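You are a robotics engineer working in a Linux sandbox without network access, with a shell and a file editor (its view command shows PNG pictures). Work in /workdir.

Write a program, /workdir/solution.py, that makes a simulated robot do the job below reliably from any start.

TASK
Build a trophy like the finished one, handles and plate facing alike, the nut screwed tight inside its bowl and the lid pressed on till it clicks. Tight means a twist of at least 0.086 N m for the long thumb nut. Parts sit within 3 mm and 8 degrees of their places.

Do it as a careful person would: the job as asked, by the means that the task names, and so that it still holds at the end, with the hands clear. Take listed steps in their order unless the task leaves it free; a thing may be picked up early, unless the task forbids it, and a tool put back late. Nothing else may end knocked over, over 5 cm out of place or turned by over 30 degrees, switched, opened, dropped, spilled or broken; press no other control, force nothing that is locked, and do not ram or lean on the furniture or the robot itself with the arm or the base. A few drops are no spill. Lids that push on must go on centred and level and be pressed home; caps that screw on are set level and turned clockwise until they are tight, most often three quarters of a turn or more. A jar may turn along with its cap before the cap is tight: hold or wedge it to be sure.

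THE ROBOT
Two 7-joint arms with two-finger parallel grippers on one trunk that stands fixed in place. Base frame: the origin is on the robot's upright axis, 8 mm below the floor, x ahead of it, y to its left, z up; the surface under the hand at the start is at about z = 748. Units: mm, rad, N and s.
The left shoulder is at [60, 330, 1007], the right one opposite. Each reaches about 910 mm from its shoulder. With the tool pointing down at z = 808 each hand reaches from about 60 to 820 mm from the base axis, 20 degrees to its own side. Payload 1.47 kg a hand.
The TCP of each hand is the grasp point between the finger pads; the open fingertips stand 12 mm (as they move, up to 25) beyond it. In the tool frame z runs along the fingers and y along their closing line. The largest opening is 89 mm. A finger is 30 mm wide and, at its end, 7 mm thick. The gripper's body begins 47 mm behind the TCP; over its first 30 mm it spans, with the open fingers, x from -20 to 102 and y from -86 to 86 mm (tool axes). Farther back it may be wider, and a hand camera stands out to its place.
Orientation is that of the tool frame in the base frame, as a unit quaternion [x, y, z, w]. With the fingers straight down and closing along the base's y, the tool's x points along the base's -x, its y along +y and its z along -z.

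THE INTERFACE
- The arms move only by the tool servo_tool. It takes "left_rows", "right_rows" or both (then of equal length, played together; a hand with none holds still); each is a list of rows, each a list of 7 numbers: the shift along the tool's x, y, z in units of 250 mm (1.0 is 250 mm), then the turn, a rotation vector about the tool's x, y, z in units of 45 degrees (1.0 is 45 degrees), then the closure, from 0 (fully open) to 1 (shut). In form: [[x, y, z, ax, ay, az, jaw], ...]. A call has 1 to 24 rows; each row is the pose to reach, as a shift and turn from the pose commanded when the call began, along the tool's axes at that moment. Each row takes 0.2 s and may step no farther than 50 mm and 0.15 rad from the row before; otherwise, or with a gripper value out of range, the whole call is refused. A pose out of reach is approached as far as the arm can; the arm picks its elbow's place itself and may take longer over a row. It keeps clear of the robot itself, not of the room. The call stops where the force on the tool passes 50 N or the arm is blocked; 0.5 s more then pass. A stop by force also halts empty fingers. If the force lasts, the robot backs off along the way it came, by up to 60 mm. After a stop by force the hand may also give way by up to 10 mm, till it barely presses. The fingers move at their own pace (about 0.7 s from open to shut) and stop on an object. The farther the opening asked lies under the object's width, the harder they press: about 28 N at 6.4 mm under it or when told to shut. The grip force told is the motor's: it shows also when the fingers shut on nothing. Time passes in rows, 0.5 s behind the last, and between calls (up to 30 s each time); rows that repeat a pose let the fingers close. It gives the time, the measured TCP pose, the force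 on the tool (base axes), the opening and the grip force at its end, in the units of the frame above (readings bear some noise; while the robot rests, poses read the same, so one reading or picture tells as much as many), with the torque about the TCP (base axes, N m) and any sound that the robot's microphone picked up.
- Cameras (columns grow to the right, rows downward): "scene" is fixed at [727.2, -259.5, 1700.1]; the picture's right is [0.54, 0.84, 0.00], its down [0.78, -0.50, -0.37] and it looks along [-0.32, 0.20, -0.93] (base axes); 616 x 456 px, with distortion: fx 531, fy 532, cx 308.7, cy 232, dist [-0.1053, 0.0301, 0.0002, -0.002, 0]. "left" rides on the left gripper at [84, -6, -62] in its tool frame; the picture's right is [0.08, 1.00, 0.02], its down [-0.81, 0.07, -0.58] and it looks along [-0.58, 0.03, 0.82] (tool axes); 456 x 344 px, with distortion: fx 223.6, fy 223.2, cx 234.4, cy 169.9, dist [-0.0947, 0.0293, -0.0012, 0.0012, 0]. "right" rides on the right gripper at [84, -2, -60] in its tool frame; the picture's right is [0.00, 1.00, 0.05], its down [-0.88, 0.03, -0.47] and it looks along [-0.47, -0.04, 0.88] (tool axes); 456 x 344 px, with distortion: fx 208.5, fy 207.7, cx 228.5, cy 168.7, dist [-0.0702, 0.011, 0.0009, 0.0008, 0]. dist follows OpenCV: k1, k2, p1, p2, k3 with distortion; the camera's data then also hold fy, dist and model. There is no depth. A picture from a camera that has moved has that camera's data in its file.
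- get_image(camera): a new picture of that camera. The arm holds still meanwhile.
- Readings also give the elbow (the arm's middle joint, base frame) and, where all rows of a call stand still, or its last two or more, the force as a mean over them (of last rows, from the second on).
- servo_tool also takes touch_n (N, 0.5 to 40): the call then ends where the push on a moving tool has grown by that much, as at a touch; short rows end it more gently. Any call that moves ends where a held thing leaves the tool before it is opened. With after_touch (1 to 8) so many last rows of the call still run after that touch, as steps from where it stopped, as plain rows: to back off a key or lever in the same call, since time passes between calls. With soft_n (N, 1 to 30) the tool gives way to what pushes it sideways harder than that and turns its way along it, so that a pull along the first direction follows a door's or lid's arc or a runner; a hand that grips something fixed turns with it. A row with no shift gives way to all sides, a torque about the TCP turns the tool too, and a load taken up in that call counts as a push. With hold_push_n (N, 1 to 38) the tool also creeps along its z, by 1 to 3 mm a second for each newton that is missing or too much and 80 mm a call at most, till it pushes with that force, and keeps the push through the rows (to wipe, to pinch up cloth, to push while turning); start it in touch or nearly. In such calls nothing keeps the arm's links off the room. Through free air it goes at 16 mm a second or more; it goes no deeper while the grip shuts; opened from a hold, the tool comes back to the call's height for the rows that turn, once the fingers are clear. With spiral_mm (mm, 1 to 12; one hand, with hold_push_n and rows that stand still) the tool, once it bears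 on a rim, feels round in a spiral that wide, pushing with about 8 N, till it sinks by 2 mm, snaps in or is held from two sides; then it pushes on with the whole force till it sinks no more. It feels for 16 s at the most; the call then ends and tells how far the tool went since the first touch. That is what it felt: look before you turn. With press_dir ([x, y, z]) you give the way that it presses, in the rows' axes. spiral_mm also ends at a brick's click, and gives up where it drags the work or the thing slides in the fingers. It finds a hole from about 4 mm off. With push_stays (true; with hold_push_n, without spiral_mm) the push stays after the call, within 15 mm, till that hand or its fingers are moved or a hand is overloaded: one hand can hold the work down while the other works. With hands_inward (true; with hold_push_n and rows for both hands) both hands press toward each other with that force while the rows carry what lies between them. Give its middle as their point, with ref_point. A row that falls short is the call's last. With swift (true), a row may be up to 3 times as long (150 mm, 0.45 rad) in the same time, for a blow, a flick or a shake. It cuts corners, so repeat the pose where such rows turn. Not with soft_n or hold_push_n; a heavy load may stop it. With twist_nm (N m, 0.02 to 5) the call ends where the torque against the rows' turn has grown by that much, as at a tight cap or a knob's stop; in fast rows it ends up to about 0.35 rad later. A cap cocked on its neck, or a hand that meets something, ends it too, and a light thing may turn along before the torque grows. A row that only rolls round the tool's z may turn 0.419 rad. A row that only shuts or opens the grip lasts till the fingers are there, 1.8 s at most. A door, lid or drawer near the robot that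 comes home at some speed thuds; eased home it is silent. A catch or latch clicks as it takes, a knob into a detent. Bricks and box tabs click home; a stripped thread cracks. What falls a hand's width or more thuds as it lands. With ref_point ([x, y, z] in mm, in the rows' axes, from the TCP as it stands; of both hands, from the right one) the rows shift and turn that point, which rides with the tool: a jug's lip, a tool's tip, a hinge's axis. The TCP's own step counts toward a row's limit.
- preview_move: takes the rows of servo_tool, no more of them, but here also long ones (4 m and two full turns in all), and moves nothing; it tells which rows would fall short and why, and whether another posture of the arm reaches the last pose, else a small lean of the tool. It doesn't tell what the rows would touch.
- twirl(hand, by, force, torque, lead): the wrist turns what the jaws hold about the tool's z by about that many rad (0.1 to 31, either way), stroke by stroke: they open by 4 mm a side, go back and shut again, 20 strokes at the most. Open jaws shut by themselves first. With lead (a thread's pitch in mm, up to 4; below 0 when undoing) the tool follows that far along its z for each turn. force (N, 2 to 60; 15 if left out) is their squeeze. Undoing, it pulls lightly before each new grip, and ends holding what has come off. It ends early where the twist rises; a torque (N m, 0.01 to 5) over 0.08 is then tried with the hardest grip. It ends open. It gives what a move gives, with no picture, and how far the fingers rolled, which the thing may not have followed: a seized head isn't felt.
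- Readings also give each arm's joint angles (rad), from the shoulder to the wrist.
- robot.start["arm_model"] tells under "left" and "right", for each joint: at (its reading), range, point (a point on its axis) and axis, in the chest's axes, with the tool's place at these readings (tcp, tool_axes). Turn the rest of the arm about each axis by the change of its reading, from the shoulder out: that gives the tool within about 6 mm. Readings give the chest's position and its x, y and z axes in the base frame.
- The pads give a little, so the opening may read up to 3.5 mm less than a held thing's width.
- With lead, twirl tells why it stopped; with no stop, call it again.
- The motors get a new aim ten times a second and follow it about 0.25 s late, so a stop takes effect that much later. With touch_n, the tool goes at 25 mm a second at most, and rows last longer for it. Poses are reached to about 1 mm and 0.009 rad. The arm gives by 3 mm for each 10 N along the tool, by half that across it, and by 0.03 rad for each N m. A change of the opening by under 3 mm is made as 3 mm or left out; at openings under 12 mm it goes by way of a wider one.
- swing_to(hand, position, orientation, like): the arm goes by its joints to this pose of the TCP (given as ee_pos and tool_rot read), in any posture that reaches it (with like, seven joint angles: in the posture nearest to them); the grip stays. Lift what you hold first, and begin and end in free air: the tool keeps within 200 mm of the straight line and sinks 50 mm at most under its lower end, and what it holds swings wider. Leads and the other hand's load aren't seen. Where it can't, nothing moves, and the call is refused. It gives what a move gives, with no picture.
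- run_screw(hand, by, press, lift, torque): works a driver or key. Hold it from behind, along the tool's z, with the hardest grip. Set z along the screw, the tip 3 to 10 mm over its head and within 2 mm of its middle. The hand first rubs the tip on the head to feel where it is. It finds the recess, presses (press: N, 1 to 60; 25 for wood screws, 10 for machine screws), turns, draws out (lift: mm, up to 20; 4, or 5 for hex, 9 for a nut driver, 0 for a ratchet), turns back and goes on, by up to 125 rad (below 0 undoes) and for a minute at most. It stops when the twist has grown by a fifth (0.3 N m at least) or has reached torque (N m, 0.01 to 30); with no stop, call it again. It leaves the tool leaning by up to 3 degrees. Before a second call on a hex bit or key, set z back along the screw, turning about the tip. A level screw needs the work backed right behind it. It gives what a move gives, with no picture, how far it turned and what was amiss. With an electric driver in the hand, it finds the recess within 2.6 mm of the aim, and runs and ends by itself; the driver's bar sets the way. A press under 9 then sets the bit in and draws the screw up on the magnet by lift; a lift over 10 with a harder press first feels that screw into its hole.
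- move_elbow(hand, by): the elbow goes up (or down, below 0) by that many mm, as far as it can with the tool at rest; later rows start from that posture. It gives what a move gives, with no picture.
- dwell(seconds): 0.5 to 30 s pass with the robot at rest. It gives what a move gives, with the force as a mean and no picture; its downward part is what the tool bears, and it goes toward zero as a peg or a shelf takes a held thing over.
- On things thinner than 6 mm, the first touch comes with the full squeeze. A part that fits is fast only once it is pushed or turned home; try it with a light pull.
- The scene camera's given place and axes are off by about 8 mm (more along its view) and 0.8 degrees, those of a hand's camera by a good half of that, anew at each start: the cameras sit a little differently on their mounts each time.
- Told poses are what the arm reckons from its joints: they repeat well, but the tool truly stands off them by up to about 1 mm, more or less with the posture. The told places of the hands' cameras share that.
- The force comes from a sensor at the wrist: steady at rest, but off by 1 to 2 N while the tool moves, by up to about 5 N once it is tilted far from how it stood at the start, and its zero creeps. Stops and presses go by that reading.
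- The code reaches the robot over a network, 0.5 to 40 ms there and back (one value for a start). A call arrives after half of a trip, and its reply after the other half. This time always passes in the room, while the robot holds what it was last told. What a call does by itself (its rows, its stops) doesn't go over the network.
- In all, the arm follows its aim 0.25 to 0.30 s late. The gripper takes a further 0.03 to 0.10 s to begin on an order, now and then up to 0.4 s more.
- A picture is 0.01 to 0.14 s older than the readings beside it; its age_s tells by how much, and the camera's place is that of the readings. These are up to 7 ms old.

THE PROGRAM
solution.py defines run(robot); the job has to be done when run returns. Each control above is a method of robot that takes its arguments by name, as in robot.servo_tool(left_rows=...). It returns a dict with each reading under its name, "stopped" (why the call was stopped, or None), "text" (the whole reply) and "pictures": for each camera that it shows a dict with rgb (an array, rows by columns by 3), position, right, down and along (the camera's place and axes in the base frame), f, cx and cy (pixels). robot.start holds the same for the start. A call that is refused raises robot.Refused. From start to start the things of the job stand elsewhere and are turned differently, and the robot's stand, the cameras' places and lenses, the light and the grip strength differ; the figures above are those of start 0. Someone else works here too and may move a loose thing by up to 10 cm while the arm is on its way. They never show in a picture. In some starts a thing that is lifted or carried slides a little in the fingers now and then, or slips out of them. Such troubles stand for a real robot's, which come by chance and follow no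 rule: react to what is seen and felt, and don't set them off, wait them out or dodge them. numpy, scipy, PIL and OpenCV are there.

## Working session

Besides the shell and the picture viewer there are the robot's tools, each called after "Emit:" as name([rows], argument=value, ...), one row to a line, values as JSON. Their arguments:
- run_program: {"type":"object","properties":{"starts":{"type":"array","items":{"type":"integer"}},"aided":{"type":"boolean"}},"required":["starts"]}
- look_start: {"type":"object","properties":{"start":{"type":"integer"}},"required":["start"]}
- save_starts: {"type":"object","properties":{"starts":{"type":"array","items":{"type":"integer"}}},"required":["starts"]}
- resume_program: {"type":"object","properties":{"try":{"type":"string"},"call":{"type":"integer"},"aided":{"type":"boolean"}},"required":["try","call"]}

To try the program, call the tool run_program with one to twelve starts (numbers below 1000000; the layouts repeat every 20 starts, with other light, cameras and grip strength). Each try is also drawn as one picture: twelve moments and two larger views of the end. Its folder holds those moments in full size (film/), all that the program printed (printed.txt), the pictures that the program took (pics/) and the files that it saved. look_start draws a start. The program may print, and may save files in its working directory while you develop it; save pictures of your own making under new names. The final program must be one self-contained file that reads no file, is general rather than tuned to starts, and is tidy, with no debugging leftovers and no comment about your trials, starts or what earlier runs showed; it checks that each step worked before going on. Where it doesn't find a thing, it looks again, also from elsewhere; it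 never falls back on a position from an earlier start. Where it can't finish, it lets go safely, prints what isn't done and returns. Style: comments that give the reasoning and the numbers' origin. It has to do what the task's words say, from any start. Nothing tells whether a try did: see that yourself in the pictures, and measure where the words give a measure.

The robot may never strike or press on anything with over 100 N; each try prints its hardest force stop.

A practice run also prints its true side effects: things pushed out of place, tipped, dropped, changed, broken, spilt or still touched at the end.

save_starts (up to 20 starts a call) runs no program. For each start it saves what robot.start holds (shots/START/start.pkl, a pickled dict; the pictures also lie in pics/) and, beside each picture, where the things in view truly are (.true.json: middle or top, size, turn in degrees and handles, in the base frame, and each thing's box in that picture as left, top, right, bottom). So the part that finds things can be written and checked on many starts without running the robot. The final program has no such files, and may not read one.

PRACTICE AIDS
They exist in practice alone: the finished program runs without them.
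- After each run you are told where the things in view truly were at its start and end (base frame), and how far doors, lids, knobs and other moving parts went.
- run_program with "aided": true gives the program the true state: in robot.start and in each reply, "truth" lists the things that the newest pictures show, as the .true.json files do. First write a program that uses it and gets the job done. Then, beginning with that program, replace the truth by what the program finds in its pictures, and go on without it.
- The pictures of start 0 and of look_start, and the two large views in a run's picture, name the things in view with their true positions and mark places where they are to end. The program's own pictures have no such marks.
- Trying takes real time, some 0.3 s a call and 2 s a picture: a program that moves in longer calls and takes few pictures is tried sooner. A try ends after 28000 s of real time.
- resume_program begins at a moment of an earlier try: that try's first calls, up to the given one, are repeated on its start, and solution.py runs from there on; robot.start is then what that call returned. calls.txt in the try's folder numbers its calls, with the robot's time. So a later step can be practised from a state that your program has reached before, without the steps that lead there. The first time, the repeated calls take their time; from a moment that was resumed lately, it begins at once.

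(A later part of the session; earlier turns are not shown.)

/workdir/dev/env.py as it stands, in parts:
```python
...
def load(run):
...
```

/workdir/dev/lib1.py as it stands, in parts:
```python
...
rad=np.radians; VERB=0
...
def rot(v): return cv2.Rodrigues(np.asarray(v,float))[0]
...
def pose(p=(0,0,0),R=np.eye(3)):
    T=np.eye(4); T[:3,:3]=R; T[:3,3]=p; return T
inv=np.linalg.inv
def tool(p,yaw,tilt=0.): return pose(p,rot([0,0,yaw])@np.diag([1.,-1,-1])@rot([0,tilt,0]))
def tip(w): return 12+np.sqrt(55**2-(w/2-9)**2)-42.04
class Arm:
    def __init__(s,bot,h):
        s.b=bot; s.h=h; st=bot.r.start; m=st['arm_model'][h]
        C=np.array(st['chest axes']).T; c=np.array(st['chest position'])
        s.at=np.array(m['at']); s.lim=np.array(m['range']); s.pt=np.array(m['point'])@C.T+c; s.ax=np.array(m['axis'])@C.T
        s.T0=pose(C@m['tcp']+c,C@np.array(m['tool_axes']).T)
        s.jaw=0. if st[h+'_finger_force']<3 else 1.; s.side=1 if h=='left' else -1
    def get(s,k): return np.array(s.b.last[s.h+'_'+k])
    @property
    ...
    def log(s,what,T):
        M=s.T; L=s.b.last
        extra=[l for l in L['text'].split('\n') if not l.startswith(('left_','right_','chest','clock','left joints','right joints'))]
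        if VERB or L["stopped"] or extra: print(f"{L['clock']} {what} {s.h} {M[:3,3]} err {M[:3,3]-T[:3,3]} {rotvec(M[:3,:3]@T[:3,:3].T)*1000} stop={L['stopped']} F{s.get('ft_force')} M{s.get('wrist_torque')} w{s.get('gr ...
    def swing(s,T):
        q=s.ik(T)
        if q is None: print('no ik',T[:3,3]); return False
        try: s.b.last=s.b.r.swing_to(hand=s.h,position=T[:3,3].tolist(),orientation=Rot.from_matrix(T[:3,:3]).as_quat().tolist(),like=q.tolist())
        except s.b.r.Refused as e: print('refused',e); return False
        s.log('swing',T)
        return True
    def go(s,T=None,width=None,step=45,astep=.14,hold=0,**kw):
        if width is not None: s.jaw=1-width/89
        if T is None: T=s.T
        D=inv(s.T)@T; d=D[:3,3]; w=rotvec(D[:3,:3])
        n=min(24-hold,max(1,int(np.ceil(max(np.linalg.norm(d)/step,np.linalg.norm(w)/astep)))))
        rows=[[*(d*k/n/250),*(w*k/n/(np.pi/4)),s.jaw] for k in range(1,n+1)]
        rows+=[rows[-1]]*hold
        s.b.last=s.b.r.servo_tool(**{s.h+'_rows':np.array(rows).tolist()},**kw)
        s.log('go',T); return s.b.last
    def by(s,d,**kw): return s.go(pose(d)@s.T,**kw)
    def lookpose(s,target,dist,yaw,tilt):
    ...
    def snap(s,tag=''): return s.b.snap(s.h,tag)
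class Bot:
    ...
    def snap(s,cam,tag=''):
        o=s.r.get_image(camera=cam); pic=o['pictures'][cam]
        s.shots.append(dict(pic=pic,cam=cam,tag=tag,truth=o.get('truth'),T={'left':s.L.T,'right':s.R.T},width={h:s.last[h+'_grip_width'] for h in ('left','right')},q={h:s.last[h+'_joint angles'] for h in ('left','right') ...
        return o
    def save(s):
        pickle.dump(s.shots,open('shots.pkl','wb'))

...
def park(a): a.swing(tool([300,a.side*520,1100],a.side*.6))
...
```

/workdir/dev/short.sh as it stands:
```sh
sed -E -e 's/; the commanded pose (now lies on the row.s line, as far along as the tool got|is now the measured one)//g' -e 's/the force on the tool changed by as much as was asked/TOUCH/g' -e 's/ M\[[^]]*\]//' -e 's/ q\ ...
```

View /workdir/view/s.png

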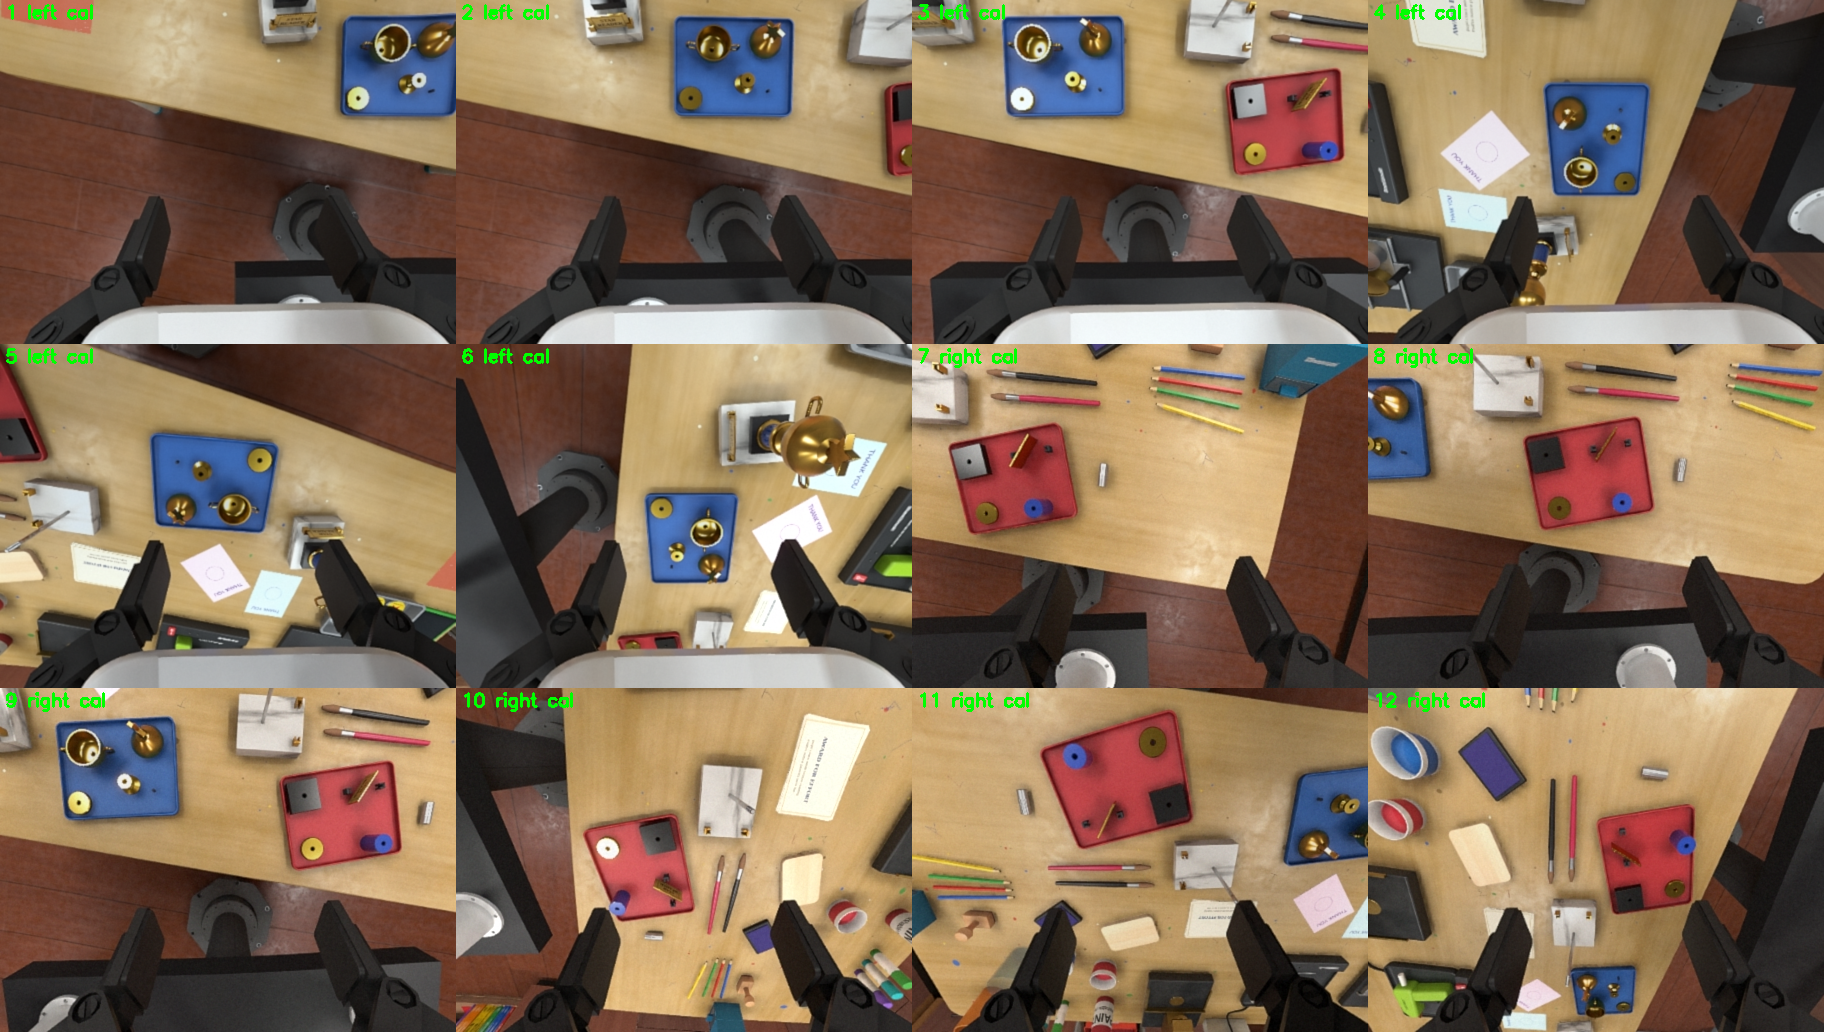

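```bash
cd /workdir && ls runs/007_start14 dev && cat runs/007_start14/calls.txt | cut -c1-110 | head -30; python - <<'E'
import json,glob
for s in range(20):
    seen={}
    for f in glob.glob(f'shots/{s}/**/*.true.json',recursive=True):
        d=json.load(open(f))
        for t in (d if isinstance(d,list) else d.get('things',d)):
            if 'troph' in t['name'] or 'nut' in t['name'] or 'star' in t['name']:
                seen[(t['name'],tuple(t.get('centre',t.get('top'))))]=t
    print(s,' | '.join(f"{k[0].replace('trophy ','').replace('parts ','').replace('long thumb ','').replace('marble ','')} {k[1][0]:.0f},{k[1][1]:.0f} y{t.get('yaw')}"+(' L' if t.get('tilt',0)>45 else '') for k,t in sorted(seen.items())))
print(t)
E
```

```text
dev:
cal0.py
env.py
lib0.py
lib1.py
mont.py
ortho.py
p1_geom.py
p2_vision.py
sheet.py
short.sh
t1.py

runs/007_start14:
calls.txt
film
film.png
pics
printed.txt
shots.pkl
solution.py
1 3.6 s swing_to
2 7.2 s swing_to
3 8.5 s servo_tool
4 10.2 s swing_to
5 11.8 s servo_tool
6 13.2 s servo_tool
7 14.1 s servo_tool
8 15.7 s servo_tool
9 20.6 s servo_tool
10 20.6 s get_image
11 22.5 s servo_tool
12 22.5 s get_image
13 23.5 s servo_tool
14 25.9 s servo_tool
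15 27.0 s servo_tool
16 31.1 s swing_to
17 32.7 s servo_tool
18 34.0 s servo_tool
19 35.7 s servo_tool
20 37.6 s servo_tool
21 39.0 s swing_to
22 40.0 s servo_tool
23 40.0 s get_image
24 41.1 s servo_tool
25 44.6 s servo_tool
26 44.6 s get_image
27 45.5 s servo_tool
28 47.0 s servo_tool
29 48.0 s servo_tool
30 50.5 s swing_to
0 blue tray 543,158 y81.0 | nut 552,209 y-40.0 L | base 603,-88 y-99.0 | red tray 499,-251 y56.0 | star lid 466,-424 y21.0 | bowl 510,115 y-132.0 | collar 521,-303 y-66.0 | collar 583,75 y-75.0 | column 569,-240 y-73.0 | plate 500,-176 y-170.0 | plinth 450,-261 y-85.0 | stem 591,134 y-155.0
1 blue tray 567,168 y-90.0 | nut 472,-397 y-9.0 L | base 624,-101 y-5.0 | red tray 470,-232 y-83.0 | star lid 612,113 y-128.0 | bowl 594,209 y-93.0 | collar 412,-175 y67.0 | collar 512,245 y39.0 | column 419,-284 y-67.0 | plate 516,-262 y145.0 | plinth 506,-158 y-171.0 | stem 540,149 y-150.0
2 blue tray 390,258 y-81.0 | finished trophy 443,509 y-93.0 | nut 379,194 y56.0 L | base 471,63 y-14.0 | red tray 499,-127 y-74.0 | star lid 539,-295 y101.0 | bowl 414,288 y147.0 | collar 328,308 y-75.0 | collar 433,-104 y148.0 | column 478,-148 y-103.0 | plate 550,-146 y159.0 | plinth 520,-60 y112.0 | stem 343,235 y-14.0
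3 blue tray 517,-241 y-102.0 | finished trophy 638,430 y-106.0 | nut 522,-390 y167.0 L | base 489,-22 y56.0 | red tray 539,188 y-100.0 | star lid 533,-318 y-102.0 | bowl 560,-184 y128.0 | collar 489,-156 y25.0 | collar 515,227 y-12.0 | column 503,161 y-114.0 | plate 561,132 y-178.0 | plinth 585,246 y-167.0 | stem 466,-250 y-5.0
4 nut 439,-283 y11.0 L | base 423,71 y-130.0 | red tray 458,-133 y-95.0 | star lid 459,269 y84.0 | bowl 488,351 y9.0 | collar 403,-84 y-95.0 | collar 418,365 y161.0 | column 392,-183 y-162.0 | plate 480,-185 y14.0 | plinth 489,-108 y25.0 | stem 399,294 y-82.0
5 blue tray 480,280 y-97.0 | nut 436,-279 y-177.0 L | base 513,73 y11.0 | red tray 442,-122 y-82.0 | star lid 508,-304 y159.0 | bowl 503,315 y118.0 | collar 380,-102 y22.0 | collar 449,353 y-71.0 | column 396,-152 y7.0 | plate 482,-158 y-53.0 | plinth 463,-77 y-80.0 | stem 452,261 y-172.0
6 blue tray 478,-322 y-84.0 | finished trophy 690,268 y-149.0 | nut 458,-393 y-168.0 | base 611,-125 y-150.0 | red tray 548,102 y-113.0 | star lid 528,-354 y118.0 | bowl 514,-259 y-148.0 | collar 422,-284 y26.0 | collar 514,143 y-129.0 | column 507,91 y36.0 | plate 556,59 y159.0 | plinth 599,108 y-28.0 | stem 442,-351 y-51.0
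7 blue tray 581,264 y80.0 | nut 556,303 y69.0 L | base 568,40 y-172.0 | red tray 592,-140 y93.0 | star lid 610,-301 y24.0 | bowl 524,234 y161.0 | collar 608,207 y176.0 | collar 645,-170 y164.0 | column 626,-114 y177.0 | plate 543,-117 y172.0 | plinth 554,-172 y71.0 | stem 627,270 y-150.0
8 blue tray 426,-303 y-97.0 | finished trophy 574,284 y-130.0 | nut 427,-372 y180.0 L | base 545,-130 y159.0 | red tray 517,85 y-102.0 | star lid 419,-479 y175.0 | bowl 473,-240 y-141.0 | collar 399,-243 y140.0 | collar 477,132 y94.0 | column 455,67 y-116.0 | plate 555,18 y-165.0 | plinth 551,128 y72.0 | stem 374,-316 y-71.0
9 blue tray 511,-209 y-86.0 | finished trophy 607,440 y-68.0 | nut 479,-377 y122.0 L | base 569,-12 y134.0 | red tray 563,216 y-121.0 | star lid 532,-253 y85.0 | bowl 557,-150 y127.0 | collar 476,-148 y87.0 | collar 558,274 y71.0 | column 517,221 y-132.0 | plate 569,169 y87.0 | plinth 631,241 y118.0 | stem 491,-198 y51.0
10 blue tray 500,156 y-73.0 | nut 595,-416 y178.0 L | base 460,-45 y-165.0 | red tray 472,-252 y-106.0 | star lid 539,124 y165.0 | bowl 506,219 y-130.0 | collar 436,-170 y29.0 | collar 443,185 y-154.0 | column 412,-265 y-72.0 | plate 502,-315 y102.0 | plinth 503,-231 y65.0 | stem 469,120 y-162.0
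11 blue tray 572,73 y-97.0 | nut 601,-500 y112.0 L | base 548,-127 y-1.0 | red tray 592,-329 y-97.0 | star lid 594,8 y-34.0 | bowl 616,138 y70.0 | collar 531,133 y-96.0 | collar 562,-267 y96.0 | column 560,-354 y39.0 | plate 625,-394 y-11.0 | plinth 624,-292 y-85.0 | stem 515,78 y60.0
12 blue tray 485,-100 y-70.0 | finished trophy 465,567 y-109.0 | nut 537,-113 y31.0 L | base 555,123 y-152.0 | red tray 470,322 y-61.0 | star lid 570,-228 y-73.0 | bowl 482,-50 y142.0 | collar 406,-52 y-28.0 | collar 411,359 y-164.0 | column 447,283 y-131.0 | plate 503,311 y-83.0 | plinth 462,402 y28.0 | stem 451,-146 y-72.0
13 blue tray 509,216 y76.0 | nut 610,-334 y29.0 L | base 609,-8 y75.0 | red tray 544,-218 y99.0 | star lid 482,260 y91.0 | bowl 442,180 y167.0 | collar 508,141 y-164.0 | collar 595,-245 y-144.0 | column 586,-184 y142.0 | plate 497,-158 y77.0 | plinth 514,-286 y-29.0 | stem 549,224 y166.0
14 blue tray 459,239 y-83.0 | nut 430,190 y-11.0 | base 501,15 y-128.0 | red tray 437,-162 y-117.0 | star lid 509,178 y-100.0 | bowl 479,270 y134.0 | collar 406,315 y-26.0 | collar 415,-74 y51.0 | column 376,-163 y25.0 | plate 442,-238 y13.0 | plinth 488,-148 y-154.0 | stem 429,233 y-30.0
15 blue tray 472,320 y104.0 | nut 614,-251 y167.0 L | base 567,127 y139.0 | red tray 496,-95 y91.0 | star lid 524,-264 y40.0 | bowl 426,261 y-147.0 | collar 523,277 y129.0 | collar 526,-126 y95.0 | column 522,-68 y-128.0 | plate 445,-40 y-16.0 | plinth 458,-129 y76.0 | stem 491,335 y-57.0
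16 blue tray 514,-114 y-95.0 | finished trophy 497,519 y-36.0 | nut 573,-264 y-78.0 L | base 465,122 y93.0 | red tray 486,317 y-102.0 | star lid 555,-154 y-10.0 | bowl 543,-84 y167.0 | collar 446,398 y-87.0 | collar 491,-38 y162.0 | column 427,277 y165.0 | plate 495,261 y-160.0 | plinth 541,355 y-165.0 | stem 486,-113 y-111.0
17 blue tray 441,-273 y-98.0 | finished trophy 655,376 y-113.0 | nut 425,-348 y148.0 L | base 563,-82 y-114.0 | red tray 538,133 y-82.0 | star lid 471,-447 y-153.0 | bowl 457,-246 y-77.0 | collar 397,-211 y-109.0 | collar 472,171 y75.0 | column 512,97 y-180.0 | plate 556,91 y-76.0 | plinth 558,184 y-5.0 | stem 384,-267 y85.0
18 blue tray 622,101 y75.0 | nut 567,-476 y120.0 L | base 696,-93 y-59.0 | red tray 539,-274 y92.0 | star lid 585,145 y-63.0 | bowl 582,63 y114.0 | collar 587,-351 y92.0 | collar 656,10 y-73.0 | column 574,-218 y178.0 | plate 502,-249 y-82.0 | plinth 497,-341 y11.0 | stem 671,114 y-34.0
19 blue tray 543,356 y105.0 | finished trophy 556,614 y-24.0 | nut 564,445 y-22.0 L | base 629,160 y53.0 | red tray 631,-63 y103.0 | star lid 648,-218 y34.0 | bowl 501,317 y-13.0 | collar 595,328 y158.0 | collar 668,-91 y113.0 | column 666,-25 y60.0 | plate 591,-9 y-150.0 | plinth 600,-121 y15.0 | stem 576,391 y169.0
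{'name': 'finished trophy', 'centre': [556.0, 614.0, 848.0], 'size': [92.0, 110.0, 218.0], 'yaw': -24.0, 'tilt': 0, 'foot_top_z': [739.0, 956.0], 'box': [317, 175, 432, 301]}
```

```bash
cd /workdir && sed -n '/^    def save/,$p' runs/007_start14/solution.py; python - <<'E'
import pickle
st=pickle.load(open('shots/14/start.pkl','rb'))
print(st.keys()); print(st['arm_model']['left']); print(st['text'][:1500])
S=pickle.load(open('runs/007_start14/shots.pkl','rb'))
for t in S[0]['truth']: print(t)
E
```

```text
    def save(s):
        pickle.dump(s.shots,open('shots.pkl','wb'))

CAL=[(450,450,1040,0,30),(450,240,1040,0,30),(450,30,1040,0,30),(520,100,1040,-90,25),(560,100,1040,-90,-10),(450,250,1040,-165,0),(560,350,1040,90,-10),(520,300,1040,90,25)]
def park(a): a.swing(tool([330,a.side*520,1100],a.side*.6))
def survey(a):
    s=a.side
    for (x,y,z,yaw,tilt) in CAL:
        p=[x,s*y,z]
        if a.swing(tool(p,a.az(p)-s*rad(yaw),rad(tilt))): a.snap('cal')
VERB=1
def run(robot):
    b=Bot(robot); L,R=b.L,b.R
    park(L); park(R)
    z=743; B=np.array([501,15,z]); by=rad(-128); u=lambda a:np.array([np.cos(a),np.sin(a),0])
    rod=B+14*u(by+np.pi/2)
    up=lambda T,h=1000: pose([0,0,h-T[2,3]])@T
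    def at(p,w,yaw,tilt=0): return tool(p,yaw,tilt)@pose([0,0,-tip(w)])
    def pick(a,p,w,yaw,tilt=0):
        print('PICK',p)
        T=at(p,w,yaw,tilt); a.go(width=min(89,w+16)); a.swing(up(T)); a.go(pose([0,0,20])@T); a.go(T,touch_n=8); a.go(width=0); a.go(up(T))
    pick(R,[442,-238,z+4+22],3,rad(13),rad(28))
    T=at(B-43*u(by+np.pi/2)+[0,0,30+22],3,by,rad(28)); R.swing(up(T)); R.go(pose([0,0,22])@T); R.snap('plate')
    R.go(pose([0,0,-2])@T,touch_n=4); R.snap('plate')
    R.go(width=14); R.go(up(T))
    for a,p,w,yaw,yaw2,g,seat in ((R,[488,-148],54,None,by+np.pi,3,30),(R,[415,-74],41,0,0,2,44),(R,[376,-163],31,0,0,28,52),(L,[406,315],41,0,0,2,94),(L,[429,233],34,0,0,2,102),(L,[479,270],58,None,by+np.pi,20,126)):
        if yaw is None:
            t=[t for t in robot.start['truth'] if np.hypot(*(np.array(t['centre'][:2])-p))<5][0]; yaw=rad((t['yaw']+90)%180-90)
        if a is L and seat==94: park(R)
        pick(a,[*p,z+4+g],w,yaw)
        T=at(rod+[0,0,149+g],w,yaw2); a.swing(up(T)); a.go(pose([0,0,5])@T); a.snap('over')
        o=a.go(pose([0,0,-10])@T,touch_n=4)
        if o['stopped']: a.go(hold_push_n=6,spiral_mm=4)
        a.go(pose([0,0,seat-149-2])@T,touch_n=5); a.snap('down')
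        a.go(width=w+12); a.go(up(T))
    pick(L,[430,190,z+4+28],16,0)
    T=at(rod+[0,0,149+28],16,0); L.swing(up(T)); L.go(pose([0,0,5])@T); L.snap('over')
    L.go(pose([0,0,-10])@T,touch_n=4); L.snap('down')
    b.save()
dict_keys(['stopped', 'text', 'clock', 'left_ee_pos', 'left_tool_rot', 'left_ft_force', 'left_wrist_torque', 'left_grip_width', 'left_finger_force', 'left_joint angles', 'left_elbow', 'right_ee_pos', 'right_tool_rot', 'right_ft_force', 'right_wrist_torque', 'right_grip_width', 'right_finger_force', 'right_joint angles', 'right_elbow', 'chest position', 'chest axes', 'pictures', 'arm_model'])
{'at': [1.28055, -0.37245, -0.75433, 2.13209, -0.2632, 1.29626, -2.50839], 'range': [[-3.05433, 3.05433], [-2.02458, 2.05949], [-3.05433, 3.05433], [-0.05236, 3.15905], [-3.05433, 3.05433], [-1.65806, 3.10669], [-3.05433, 3.05433]], 'point': [[60.0, 330.0, 0.0], [60.0, 330.0, 0.0], [29.5, 432.2, 272.9], [74.1, 408.3, 286.8], [367.9, 217.1, 265.9], [367.9, 217.1, 265.9], [429.2, 172.2, 168.9]], 'axis': [[0.0, 0.0, -1.0], [0.9582, 0.2862, 0.0], [0.1041, -0.3487, -0.9314], [0.5157, 0.8197, -0.2492], [-0.7753, 0.5703, 0.2713], [0.5928, 0.8053, 0.0013], [-0.0006, -0.0011, 1.0]], 'slides': [False, False, False, False, False, False, False], 'tcp': [429.3, 172.3, 19.1], 'tool_axes': [[-1.0, 0.0013, -0.0006], [0.0013, 1.0, 0.0011], [0.0006, 0.0011, -1.0]]}
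clock: 0.0
left_ee_pos: [429.2, 172.1, 1026.2]
left_tool_rot: [0.001, 1.0, 0.001, 0.0]
left_ft_force: [0.0, -0.1, 0.1]
left_wrist_torque: [0.01, 0.0, -0.01]
left_grip_width: 88.8
left_finger_force: 0.0
left_joint angles: [1.281, -0.372, -0.754, 2.133, -0.264, 1.297, -2.508]
left_elbow: [74.0, 408.0, 1294.0]
right_ee_pos: [441.1, -140.3, 997.7]
right_tool_rot: [0.0, 1.0, 0.0, 0.0]
right_ft_force: [0.1, -0.3, 0.1]
right_wrist_torque: [0.04, 0.02, 0.0]
right_grip_width: 88.8
right_finger_force: 0.1
right_joint angles: [1.164, -0.211, -0.651, 2.128, -0.136, 1.185, -2.566]
right_elbow: [81.2, -361.0, 1302.0]
chest position: [0.0, 0.1, 1007.0]
chest axes: [[1.0, 0.0, 0.0], [0.0, 1.0, 0.0], [0.0, 0.0, 1.0]]
{'name': 'marble trophy base', 'centre': [501.0, 15.0, 817.0], 'size': [90.0, 110.0, 149.0], 'yaw': -128.0, 'tilt': 0, 'foot_top_z': [743.0, 892.0]}
{'name': 'trophy plate', 'centre': [466.0, 40.0, 810.0], 'size': [62.0, 3.0, 32.0], 'yaw': -128.0, 'tilt': 0, 'foot_top_z': [794.0, 827.0]}
{'name': 'trophy plinth', 'centre': [488.0, -148.0, 754.0], 'size': [54.0, 54.0, 14.0], 'yaw': -154.0, 'tilt': 0, 'foot_top_z': [747.0, 761.0]}
{'name': 'trophy collar', 'centre': [415.0, -74.0, 751.0], 'size': [42.0, 40.0, 8.0], 'yaw': 51.0, 'tilt': 0, 'foot_top_z': [747.0, 755.0]}
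{'name': 'trophy column', 'centre': [376.0, -163.0, 768.0], 'size': [32.0, 30.0, 42.0], 'yaw': 25.0, 'tilt': 0, 'foot_top_z': [747.0, 789.0]}
{'name': 'trophy collar', 'centre': [406.0, 315.0, 751.0], 'size': [42.0, 40.0, 8.0], 'yaw': -26.0, 'tilt': 0, 'foot_top_z': [747.0, 755.0]}
{'name': 'trophy stem', 'centre': [429.0, 233.0, 759.0], 'size': [34.0, 34.0, 24.0], 'yaw': -30.0, 'tilt': 0, 'foot_top_z': [747.0, 771.0]}
{'name': 'trophy bowl', 'centre': [479.0, 270.0, 765.0], 'size': [91.0, 58.0, 36.0], 'yaw': 134.0, 'tilt': 0, 'foot_top_z': [747.0, 783.0]}
{'name': 'long thumb nut', 'centre': [430.0, 190.0, 767.0], 'size': [16.0, 16.0, 40.0], 'yaw': -11.0, 'tilt': 0, 'foot_top_z': [747.0, 787.0]}
{'name': 'star lid', 'centre': [509.0, 178.0, 777.0], 'size': [58.0, 58.0, 61.0], 'yaw': -100.0, 'tilt': 0, 'foot_top_z': [747.0, 808.0]}
{'name': 'blue trophy parts tray', 'centre': [459.0, 239.0, 750.0], 'size': [210.0, 170.0, 14.0], 'yaw': -83.0, 'tilt': 0, 'foot_top_z': [743.0, 757.0]}
{'name': 'red trophy parts tray', 'centre': [437.0, -162.0, 752.0], 'size': [210.0, 170.0, 18.0], 'yaw': -117.0, 'tilt': 0, 'foot_top_z': [743.0, 761.0]}
{'name': 'award card', 'centre': [721.0, 61.0, 745.0], 'size': [148.0, 105.0, 1.0], 'yaw': -93.0, 'tilt': 0, 'foot_top_z': [744.0, 745.0]}
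{'name': 'award card', 'centre': [721.0, 61.0, 744.0], 'size': [148.0, 105.0, 1.0], 'yaw': -95.0, 'tilt': 0, 'foot_top_z': [744.0, 744.0]}
{'name': 'award card', 'centre': [721.0, 61.0, 743.0], 'size': [148.0, 105.0, 1.0], 'yaw': -97.0, 'tilt': 0, 'foot_top_z': [743.0, 744.0]}
{'name': 'paint brush', 'centre': [587.0, -186.0, 748.0], 'size': [200.0, 13.0, 11.0], 'yaw': 83.0, 'tilt': 0, 'foot_top_z': [743.0, 754.0]}
```

```bash
cd /workdir && python - <<'E'
s=open('dev/lib1.py').read()
s=s.replace("""s.side=1 if h=='left' else -1
""","""s.side=1 if h=='left' else -1; s.C=s.T
""")
s=s.replace("""        s.log('swing',T)
""","""        s.log('swing',T); s.C=T
""")
s=s.replace("""        if T is None: T=s.T
        D=inv(s.T)@T;""","""        if T is None: T=s.C
        D=inv(s.C)@T;""")
s=s.replace("""        s.log('go',T); return s.b.last
    def by(s,d,**kw): return s.go(pose(d)@s.T,**kw)""","""        st=s.b.last['stopped']
        if st and "row's line" in s.b.last['text']:
            u=T[:3,3]-s.C[:3,3]; k=u@(s.T[:3,3]-s.C[:3,3])/max(u@u,1e-6); s.C=s.C@pose(d*k,rot(w*k))
        elif st or 'hold_push_n' in kw or 'soft_n' in kw: s.C=s.T
        else: s.C=T
        s.log('go',T); return s.b.last
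    def call(s,name,**kw):
        s.b.last=getattr(s.b.r,name)(hand=s.h,**kw); s.log(name,s.C); s.C=s.T
    def by(s,d,**kw): return s.go(pose(d)@s.C,**kw)""")
open('dev/lib1.py','w').write(s)
E
cat dev/lib1.py > solution.py; cat >> solution.py <<'E'
VERB=1
def run(robot):
    b=Bot(robot); L,R=b.L,b.R
    park(L); park(R)
    z=743; B=np.array([501,15,z]); by=rad(-128); u=lambda a:np.array([np.cos(a),np.sin(a),0])
    rod=B+14*u(by+np.pi/2)
    up=lambda T,h=1000: pose([0,0,h-T[2,3]])@T
    def at(p,w,yaw,tilt=0,off=0): return tool(p,yaw,tilt)@pose([off,0,-tip(w)])
    def show(o,*names):
        for t in o['truth']:
            if any(n in t['name'] for n in names): print('   TRUTH',t['name'],t['centre'],t['yaw'],t['tilt'])
    def pick(a,p,w,yaw,tilt=0,off=0,gap=16):
        print('PICK',p)
        T=at(p,w,yaw,tilt,off); a.go(width=min(89,w+gap)); a.swing(up(T)); a.go(pose([0,0,22])@T); a.go(T,touch_n=8); a.go(width=0); a.go(up(T))
    L.swing(tool([480,130,1050],0))
    for dz in (-20,50):
        R.swing(tool([480,-100,1000+dz],rad(90),rad(115))); R.snap('side')
    park(R); L.swing(tool([480,130,1050],rad(90)))
    R.swing(tool([480,-100,1020],rad(90),rad(115))); R.snap('back'); L.go(width=40); R.snap('back'); L.go(width=16); R.snap('back')
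    park(R); park(L)
    for a,p,w,yaw,yaw2,g,seat,gap in ((R,[488,-148],54,26,by+np.pi,3,30,12),(R,[415,-74],41,-27,0,2,44,5),(R,[376,-163],31,0,0,28,52,16),(L,[406,315],41,-83,0,2,94,6),(L,[429,233],26,0,0,11,102,16),(L,[479,270],58,-46,by+np.pi,20,126,14)):
        if a is L and seat==94: park(R)
        pick(a,[*p,z+4+g],w,rad(yaw),gap=gap)
        T=at(rod+[0,0,149+g],w,yaw2); a.swing(up(T)); a.go(pose([0,0,5])@T); a.snap('over')
        o=a.go(pose([0,0,-10])@T,touch_n=4)
        if o['stopped']: a.go(hold_push_n=6,spiral_mm=4)
        a.by([0,0,max(T[2,3]+seat-149-2,z+149-44)-a.C[2,3]],touch_n=5); a.snap('down')
        a.go(width=w+12); a.go(up(T))
    show(L.snap('built'),'troph')
    pick(L,[430,190,z+4+28],16,0)
    T=at(rod+[0,0,149+28],16,0); L.swing(up(T)); L.go(pose([0,0,5])@T); show(L.snap('over'),'nut')
    L.go(pose([0,0,-10])@T,touch_n=4); show(L.snap('down'),'nut')
    b.save()
E
```

```text
(no output)
```

Emit:
run_program(starts=[14], aided=true)

```text
start 14: the program ran to its end; ended at 174 s after 117 calls; force stops 0; side effects: trophy nut is still touched; picture: runs/009_start14/film.png
truly, at the start (base frame, mm): marble trophy base middle [501.0, 15.0, 817.0], turned -128.0 degrees; trophy plate middle [442.0, -238.0, 763.0], turned 13.0 degrees; trophy plinth middle [488.0, -148.0, 754.0], turned -154.0 degrees; trophy collar middle [415.0, -74.0, 751.0], turned 51.0 degrees; trophy column middle [376.0, -163.0, 768.0], turned 25.0 degrees; trophy collar middle [406.0, 315.0, 751.0], turned -26.0 degrees; trophy stem middle [429.0, 233.0, 759.0], turned -30.0 degrees; trophy bowl middle [479.0, 270.0, 765.0], turned 134.0 degrees; long thumb nut middle [430.0, 190.0, 767.0], turned -11.0 degrees; star lid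 middle [509.0, 178.0, 777.0], turned -100.0 degrees; red trophy parts tray middle [437.0, -162.0, 752.0], turned -117.0 degrees; blue trophy parts tray middle [459.0, 239.0, 750.0], turned -83.0 degrees; paint brush middle [587.0, -186.0, 748.0], turned 83.0 degrees; paint brush middle [626.0, -170.0, 748.0], turned 88.0 degrees; blunt pencil middle [516.0, -416.0, 747.0], turned 124.0 degrees; wooden door plaque middle [738.0, -139.0, 749.0], turned 83.0 degrees
truly, at the end (base frame, mm): marble trophy base middle [497.0, 16.0, 817.0], turned -129.0 degrees; trophy plate middle [442.0, -238.0, 763.0], turned 13.0 degrees; trophy plinth middle [507.0, 7.0, 780.0], turned -128.0 degrees; trophy collar middle [508.0, 8.0, 791.0], turned 73.0 degrees; trophy column middle [443.0, -194.0, 768.0], turned 20.0 degrees; trophy collar middle [508.0, 7.0, 799.0], turned 59.0 degrees; trophy stem middle [508.0, 7.0, 815.0], turned -20.0 degrees; trophy bowl middle [508.0, 7.0, 845.0], turned -130.0 degrees; long thumb nut middle [512.0, 7.0, 911.0], turned -10.0 degrees; star lid middle [509.0, 178.0, 777.0], turned -100.0 degrees; red trophy parts tray middle [437.0, -162.0, 752.0], turned -117.0 degrees; paint brush middle [587.0, -186.0, 748.0], turned 83.0 degrees; paint brush middle [626.0, -170.0, 748.0], turned 88.0 degrees; award card middle [721.0, 61.0, 745.0], turned -93.0 degrees; award card middle [721.0, 61.0, 744.0], turned -95.0 degrees; award card middle [721.0, 61.0, 743.0], turned -97.0 degrees
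 marble trophy base [497.0, 16.0, 817.0] -129.0 0
   TRUTH trophy plate [442.0, -238.0, 763.0] 13.0 0
   TRUTH trophy plinth [507.0, 7.0, 780.0] -128.0 0
   TRUTH trophy collar [508.0, 8.0, 791.0] 73.0 0
   TRUTH trophy column [443.0, -194.0, 768.0] 20.0 0
   TRUTH trophy collar [508.0, 7.0, 799.0] 59.0 0
   TRUTH trophy stem [508.0, 7.0, 815.0] -20.0 0
   TRUTH trophy bowl [508.0, 7.0, 845.0] -130.0 0
   TRUTH red trophy parts tray [437.0, -162.0, 752.0] -117.0 0
PICK [430, 190, 775]
162.5 go left [512.1   7.2 999.1] err [ 0.07  0.82 -0.9 ] [-2.63  5.39 -0.85] stop=None F[-0.2  0.4 -0.1] M[-0.07 -0.03  0.  ] w32.5 g0.1 q[ 0.59  0.28  0.03  1.6  -0.    1.27  1.53] 
164.7 swing left [430.  189.8 999.6] err [ 0.  -0.2 -0.4] [0. 0. 2.] stop=None F[-0.1  0.2  0.2] M[-0.03 -0.01 -0.01] w32.5 g0.1 q[ 0.37 -0.27 -0.    2.22 -0.    1.19  0.37] 
166.1 go left [429.7 189.9 821.8] err [-0.3  -0.1  -0.15] [2. 2. 4.] stop=None F[-0.1  0.3  0.1] M[-0.06 -0.02 -0.01] w32.5 g0.1 q[ 0.36  0.01  0.01  2.5  -0.    0.63  0.37] 
167.5 go left [429.5 189.9 799.1] err [-0.5  -0.1  -0.85] [0. 0. 4.] stop=None F[-0.2  0.3 -0.1] M[-0.05 -0.02  0.  ] w32.5 g0.1 q[ 0.35  0.07  0.01  2.52 -0.    0.56  0.37] 
168.7 go left [429.5 189.7 799.8] err [-0.5  -0.3  -0.15] [0. 0. 4.] stop=None F[-0.2  0.4  0. ] M[-0.06 -0.03 -0.01] w15.9 g26.4 q[ 0.35  0.07  0.01  2.52 -0.    0.56  0.37] 
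170.4 go left [430.1 190.6 999.9] err [ 0.1  0.6 -0.1] [2. 0. 4.] stop=None F[-0.1  0.4 -0.3] M[-0.07  0.   -0.01] w15.9 g25.8 q[ 0.34 -0.27  0.02  2.22  0.    1.19  0.36] 
171.8 swing left [511.7   5.7 999.2] err [-0.33 -0.68 -0.8 ] [2. 0. 2.] stop=None F[-0.1  0.5 -0.3] M[-0.07 -0.01 -0.01] w15.9 g26.0 q[ 0.6   0.28  0.02  1.6  -0.01  1.27  0.63] 
172.8 go left [511.6   6.1 950. ] err [-0.43 -0.28  0.05] [0. 0. 4.] stop=None F[0.  0.6 0.1] M[-0.09  0.   -0.01] w15.6 g26.1 q[ 0.6   0.3   0.03  1.71 -0.01  1.13  0.63] 
   TRUTH long thumb nut [512.0, 6.0, 917.0] -11.0 1
174.0 go left [511.8   6.3 943.6] err [-0.23 -0.08  8.65] [2. 0. 4.] stop=stopped in row 1 (left hand): the force on the tool changed by as much as was asked; the commanded pose now lies on the row's line, as far along as the tool got F[-0.1  0.6  0.1] M[-0.07 -0.03  0.  ] w15.6 g26.1 q[ 0.6   0.3   0.03  1.72 -0.01  1.12  0.63] ["stopped in row 1 (left hand): the force on the tool changed by as much as was asked; the commanded pose now lies on the row's line, as far along as the tool got"]
   TRUTH long thumb nut [512.0, 7.0, 911.0] -10.0 2
```

```bash
cd /workdir && sh dev/short.sh runs/009_start14/printed.txt | cut -c1-170 | sed -n 13,100p
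```

```text
PICK [488, -148, 750]
20.8 go right [ 300.1 -520. 1100. ] err [0.1 0. 0. ] [ 1.32 -2.5 -1.12] F[-0.2 -0.1 -0.3] w66.0 g0.0 
23.6 swing right [ 487.5 -148.2 1000.1] err [-0.5 -0.2 0.1] [3.9 0.9 0.26] F[-0.4 0.3 0. ] w66.0 g0.0 
25.9 go right [ 487.7 -147.7 794.5] err [-0.3 0.3 0.57] [3.9 0.9 2.21] F[-0.1 0.3 -0.3] w66.0 g0.0 
27.3 go right [ 487.8 -147.9 772.2] err [-0.2 0.1 0.27] [3.9 0.9 2.21] F[0. 0. 0.2] w66.0 g0.1 
29.0 go right [ 487.8 -147.9 772.2] err [-0.2 0.1 0.27] [5.4 3.3 2.21] F[0.2 0.3 0.2] w54.0 g25.5 
30.8 go right [ 487.6 -148. 1000. ] err [-0.4 0. 0. ] [-1.95 -0.45 0.26] F[ 0. 0.3 -0.9] w54.0 g25.8 
32.0 swing right [ 512.5 7. 1000.3] err [0.47 0.62 0.3 ] [-0.88 1.8 -0.85] F[-0.3 0.1 -0.6] w54.0 g26.0 
33.1 go right [511.9 6.2 921.8] err [-0.13 -0.18 -0.13] [-1.75 3.6 -0.85] F[-0.2 0. -0.3] w54.0 g26.0 
34.2 go right [512.4 6.6 906.4] err [ 0.37 0.22 -0.53] [-0.88 1.8 -0.85] F[-0.2 0.5 -0.5] w54.0 g26.5 
37.1 go right [512.2 6.3 847.9] err [ 0.17 -0.08 -0.1 ] [-1.75 3.6 -0.85] F[-0.3 0.2 -0.5] w54.0 g26.0 
38.1 go right [512.2 6.3 847.9] err [ 0.17 -0.08 -0.1 ] [-1.75 3.6 -0.85] F[-0.2 0. -0.1] w66.4 g0.1 
39.5 go right [511.7 6.2 999.6] err [-0.33 -0.18 -0.4 ] [-1.75 3.59 -3.52] F[-0.1 0. -0.7] w66.4 g0.1 
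PICK [415, -74, 749]
40.4 go right [ 511.7 6.4 1000.1] err [-0.33 0.02 0.1 ] [-1.75 3.59 -3.52] F[ 0. 0.2 -0.2] w46.4 g0.0 
42.7 swing right [ 414.7 -73.5 1000. ] err [-0.3 0.5 0. ] [ 1.01 -4.36 -1.25] F[-0.5 0.4 0.7] w46.4 g0.0 
44.2 go right [415. -74.7 795.1] err [ 0. -0.7 0.36] [-0.47 -1.95 -1.25] F[-0.2 0.1 0. ] w46.4 g0.1 
45.7 go right [414.5 -74.5 772.5] err [-0.5 -0.5 -0.24] [-1.95 0.47 0.69] F[0. 0.4 0.1] w46.4 g0.1 
47.1 go right [414.9 -73.8 773.2] err [-0.1 0.2 0.46] [-0.47 -1.95 0.69] F[ 0. 0. -0.1] w41.2 g25.7 
48.9 go right [ 414. -74. 1000.] err [-1. 0. 0.] [-1.94 0.47 1.16] F[ 0.2 0.2 -0.5] w41.2 g25.4 
50.2 swing right [512.3 6.3 999.5] err [ 0.27 -0.08 -0.5 ] [-2. 0. 2.] F[-0.1 0.4 -0.7] w41.2 g25.5 
51.2 go right [512.1 6.8 923.8] err [0.07 0.42 1.06] [ 0. -4. 0.] F[-0.4 0.1 0.2] w41.2 g25.7 
52.4 go right [512.1 6.9 907.5] err [ 0.07 0.52 -0.24] [-2. -2. 0.] F[0. 0.4 0.2] w41.2 g26.1 
55.3 go right [511.9 6.6 848.2] err [-0.13 0.22 0.2 ] [-2. -2. 0.] F[-0.1 0.4 -0.3] w40.8 g25.5 
56.3 go right [511.8 6.6 848.2] err [-0.23 0.22 0.2 ] [-2. -2. 0.] F[-0.3 0.4 -0.2] w52.8 g0.1 
57.6 go right [512. 6.1 999.2] err [-0.03 -0.28 -0.8 ] [-2. 0. 0.] F[-0.1 -0.1 -0.5] w52.8 g0.1 
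PICK [376, -163, 775]
58.6 go right [ 512.1 6.4 1000. ] err [0.07 0.02 0. ] [-2. -2. 0.] F[-0.3 0.2 0.1] w46.8 g0.0 
60.3 swing right [ 375.6 -163. 1000.3] err [-0.4 0. 0.3] [ 0. -2. -2.] F[0.1 0.3 0.3] w46.8 g0.2 
61.7 go right [ 376.7 -162.8 822.1] err [0.7 0.2 0.53] [-2. 0. 0.] F[-0.1 -0.2 -0.7] w46.8 g0.1 
63.1 go right [ 375.5 -162.8 800. ] err [-0.5 0.2 0.43] [-2. -2. 0.] F[-0.5 0.2 -0.2] w46.8 g0.1 
64.3 go right [ 375.5 -162.9 800.1] err [-0.5 0.1 0.53] [-2. -2. 0.] F[-0.5 0.1 -0.1] w0.0 g19.4 
65.8 go right [ 375.6 -163.6 999.4] err [-0.4 -0.6 -0.6] [-2. -4. 0.] F[-0.4 -0.1 -0.2] w0.0 g19.2 
68.2 swing right [ 511.5 5.8 1000.1] err [-0.53 -0.58 0.1 ] [-2. -2. 0.] F[0. 0.2 0.2] w0.0 g19.2 
70.0 go right [512.2 6.5 950.5] err [0.17 0.12 0.93] [-2. -2. 0.] F[-0.3 0.1 -0.1] w0.0 g19.6 
71.1 go right [512.2 6.3 935. ] err [ 0.17 -0.08 0.43] [-2. -2. 0.] F[ 0. 0.2 -0.1] w0.0 g19.5 
72.9 go right [512.8 6.9 916.1] err [ 0.77 0.52 68.1 ] [-2. -2. 0.] stop= TOUCH F[-0.4 -0.1 0.4] w0.0 g19.7 [" TOUCH"]
74.0 go right [512.1 6.1 916. ] err [ 0.07 -0.28 -0.1 ] [-2. -2. 0.] F[-0.3 0. 0. ] w42.8 g0.1 
75.0 go right [511.7 6.6 999.2] err [-0.33 0.22 -0.8 ] [-2. 0. 0.] F[ 0.2 0.2 -0.8] w42.8 g0.0 
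77.9 swing right [ 300. -519.8 1100.2] err [0. 0.2 0.2] [ 0. 0. -1.12] F[-0.3 0. -0.2] w42.8 g0.0 
PICK [406, 315, 749]
79.1 go left [ 300.2 520.1 1100.1] err [0.2 0.1 0.1] [-3.82 -1.18 3.03] F[-0.3 0.1 0.1] w47.2 g0.1 
81.3 swing left [ 405.4 314.9 1000. ] err [-0.6 -0.1 0. ] [ 0.17 -2.82 2.31] F[-0.3 0.5 0.2] w47.2 g0.0 
83.0 go left [405.7 315.6 794.7] err [-0.3 0.6 -0.04] [-0.17 2.82 -0.51] F[-0.1 0.2 0.3] w47.2 g0.1 
84.4 go left [405.3 315.3 773. ] err [-0.7 0.3 0.26] [ 0. 0. -0.51] F[-0.1 0.4 0.2] w47.2 g0.1 
85.9 go left [405.4 315.3 773.1] err [-0.6 0.3 0.36] [ 0.17 -2.82 -0.51] F[-0.9 0.4 2.8] w42.0 g25.8 
87.7 go left [405.6 314.9 999.4] err [-0.4 -0.1 -0.6] [-0.17 2.82 -0.51] F[ 0. 0.1 -0.4] w42.0 g25.7 
90.7 swing left [ 511.8 5.8 1000.2] err [-0.23 -0.58 0.2 ] [ 0. -2. 0.] F[-0.4 0.3 0.1] w42.0 g26.1 
91.6 go left [512.1 6.4 923.5] err [0.07 0.02 0.76] [ 0. -4. -2.] F[-0.1 0.2 0.3] w42.0 g25.9 
92.8 go left [511.8 6.3 915.3] err [-0.23 -0.08 7.56] [ 2. 0. -2.] stop= TOUCH F[-0.2 0.4 -0.2] w42.0 g25.8 [" TOUCH"]
106.0 go left [506.2 7.3 844.4] err [ -5.83 0.92 -70.9 ] [-10. -6. 16.] stop= it sank and bears again, or is held from two sides F[-0.8 0.6 1.1] w42.0 g26.2 ['the left to
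107.2 go left [506.4 7.5 860.4] err [ 0.2 0.2 -0.34] [0. 0. 0.] F[-0.1 0.3 -0.2] w42.0 g25.8 
108.1 go left [506.4 7.5 860.5] err [ 0.2 0.2 -0.24] [0. 0. 0.] F[ 0. 0.3 -0.1] w52.8 g0.0 
109.5 go left [512.3 6.6 999.3] err [ 0.27 0.22 -0.7 ] [-8. 0. 0.] F[ 0. 0.3 -0.4] w52.8 g0.1 
PICK [429, 233, 758]
110.4 go left [ 512.2 6.4 1000.1] err [0.17 0.02 0.1 ] [ 2. -4. 0.] F[ 0.1 0.2 -0.2] w41.6 g0.0 
111.9 swing left [ 429.3 233.9 1000. ] err [0.3 0.9 0. ] [-4. -4. 0.] F[ 0.2 0.3 -0.2] w41.6 g0.0 
113.5 go left [428.6 233.4 805.2] err [-0.4 0.4 0.39] [0. 0. 0.] F[0. 0.3 0. ] w41.6 g0.1 
114.9 go left [428.6 233.5 783.1] err [-0.4 0.5 0.29] [-2. -2. 0.] F[-0.1 0.3 0. ] w41.6 g0.0 
116.0 go left [428.6 233.5 783.2] err [-0.4 0.5 0.39] [-2. -2. 0.] F[-0.1 0.4 0.1] w20.8 g26.2 
117.6 go left [429. 233.3 999.5] err [ 0. 0.3 -0.5] [ 0. 0. -2.] F[ 0. 0.1 -0.5] w20.8 g25.3 
119.9 swing left [512. 6.7 999.7] err [-0.03 0.32 -0.3 ] [-2. -2. 0.] F[-0.1 0.5 0. ] w20.8 g26.0 
121.6 go left [512.6 6.3 932.5] err [ 0.57 -0.08 -0.31] [-2. -2. 0.] F[-0.1 0.3 -0.1] w20.8 g26.2 
122.8 go left [512. 6.2 926.9] err [-0.03 -0.18 9.09] [ 0. -2. 0.] stop= TOUCH F[-0.2 0.1 0.1] w20.4 g26.7 [" TOUCH"]
128.5 go left [508.9 6. 908.8] err [ -3.13 -0.38 -18.1 ] [ 8. -6. 0.] stop= it sank and bears again, or is held from two sides F[0. 0.5 0.2] w20.0 g26.2 ['the left tool w
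129.4 go left [508.8 6. 908.7] err [-0.1 0. 29.89] [0. 0. 0.] stop= TOUCH F[-0.2 0.5 -0.2] w20.0 g25.7 [" TOUCH"]
130.4 go left [508.9 6. 908.7] err [0. 0. 0.] [0. 0. 0.] F[-0.1 0.3 -0.2] w38.0 g0.2 
131.7 go left [ 512.2 5.8 1000.2] err [ 0.17 -0.58 0.2 ] [2. 0. 0.] F[-0.1 0.6 -0.1] w38.0 g0.0 
PICK [479, 270, 767]
132.9 go left [ 512.3 5.8 1000.2] err [ 0.27 -0.58 0.2 ] [2. 0. 0.] F[ 0. 0.6 -0.2] w72.0 g0.1 
135.2 swing left [478.8 270.4 999.6] err [-0.2 0.4 -0.4] [-0.78 -1.84 1.73] F[-0.1 0.2 0.1] w72.0 g0.0 
137.5 go left [479.1 270. 810.2] err [0.1 0. 0.01] [0. 0. 1.73] F[-0.2 0.3 0. ] w72.0 g0.1 
139.0 go left [479.3 270. 788.3] err [0.3 0. 0.11] [-1.84 0.78 1.73] F[-0.2 0.2 0.1] w72.0 g0.0 
140.5 go left [479.2 270. 788.5] err [0.2 0. 0.31] [0. 0. 1.73] F[-0.2 0.3 0.1] w57.6 g25.7 
142.0 go left [478.9 270.1 999.5] err [-0.1 0.1 -0.5] [-1.06 2.62 1.73] F[-0.4 0.3 -0.7] w57.6 g25.4 
145.3 swing left [ 512. 6.2 1000.2] err [-0.03 -0.18 0.2 ] [-2.72 -3.55 1.83] F[-0.3 0.4 -0.3] w57.6 g25.8 
146.3 go left [512.1 6.3 938.8] err [ 0.07 -0.08 0.61] [1.8 0.88 1.83] F[-0.3 0.4 0. ] w57.6 g25.6 
147.5 go left [512.8 5.9 932.8] err [ 0.77 -0.48 9.61] [ 1.8 0.88 -0.85] stop= TOUCH F[0. 0.4 0. ] w57.6 g25.8 [" TOUCH"]
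156.2 go left [508.2 6.3 868.3] err [ -3.83 -0.08 -64.5 ] [-0.79 10.74 -0.85] stop= it sank and bears again, or is held from two sides F[-0.2 0.5 0.7] w57.6 g25.9 ['the l
159.1 go left [508.6 6.4 907.1] err [ 0.4 0.1 -1.09] [0. 0. 0.] F[-0.3 0.3 -0.4] w57.6 g26.0 
160.1 go left [508.6 6.4 907.1] err [ 0.4 0.1 -1.09] [0. 0. 0.] F[-0.3 0.4 -0.1] w70.4 g0.0 
161.3 go left [512.1 7.2 998.9] err [ 0.07 0.82 -1.1 ] [-2.63 5.39 -0.85] F[-0.2 0.4 0.2] w70.4 g0.1 
 TRUTH marble trophy base [497.0, 16.0, 817.0] -129.0 0
 TRUTH trophy plate [442.0, -238.0, 763.0] 13.0 0
 TRUTH trophy plinth [507.0, 7.0, 780.0] -128.0 0
 TRUTH trophy collar [508.0, 8.0, 791.0] 73.0 0
 TRUTH trophy column [443.0, -194.0, 768.0] 20.0 0
 TRUTH trophy collar [508.0, 7.0, 799.0] 59.0 0
```

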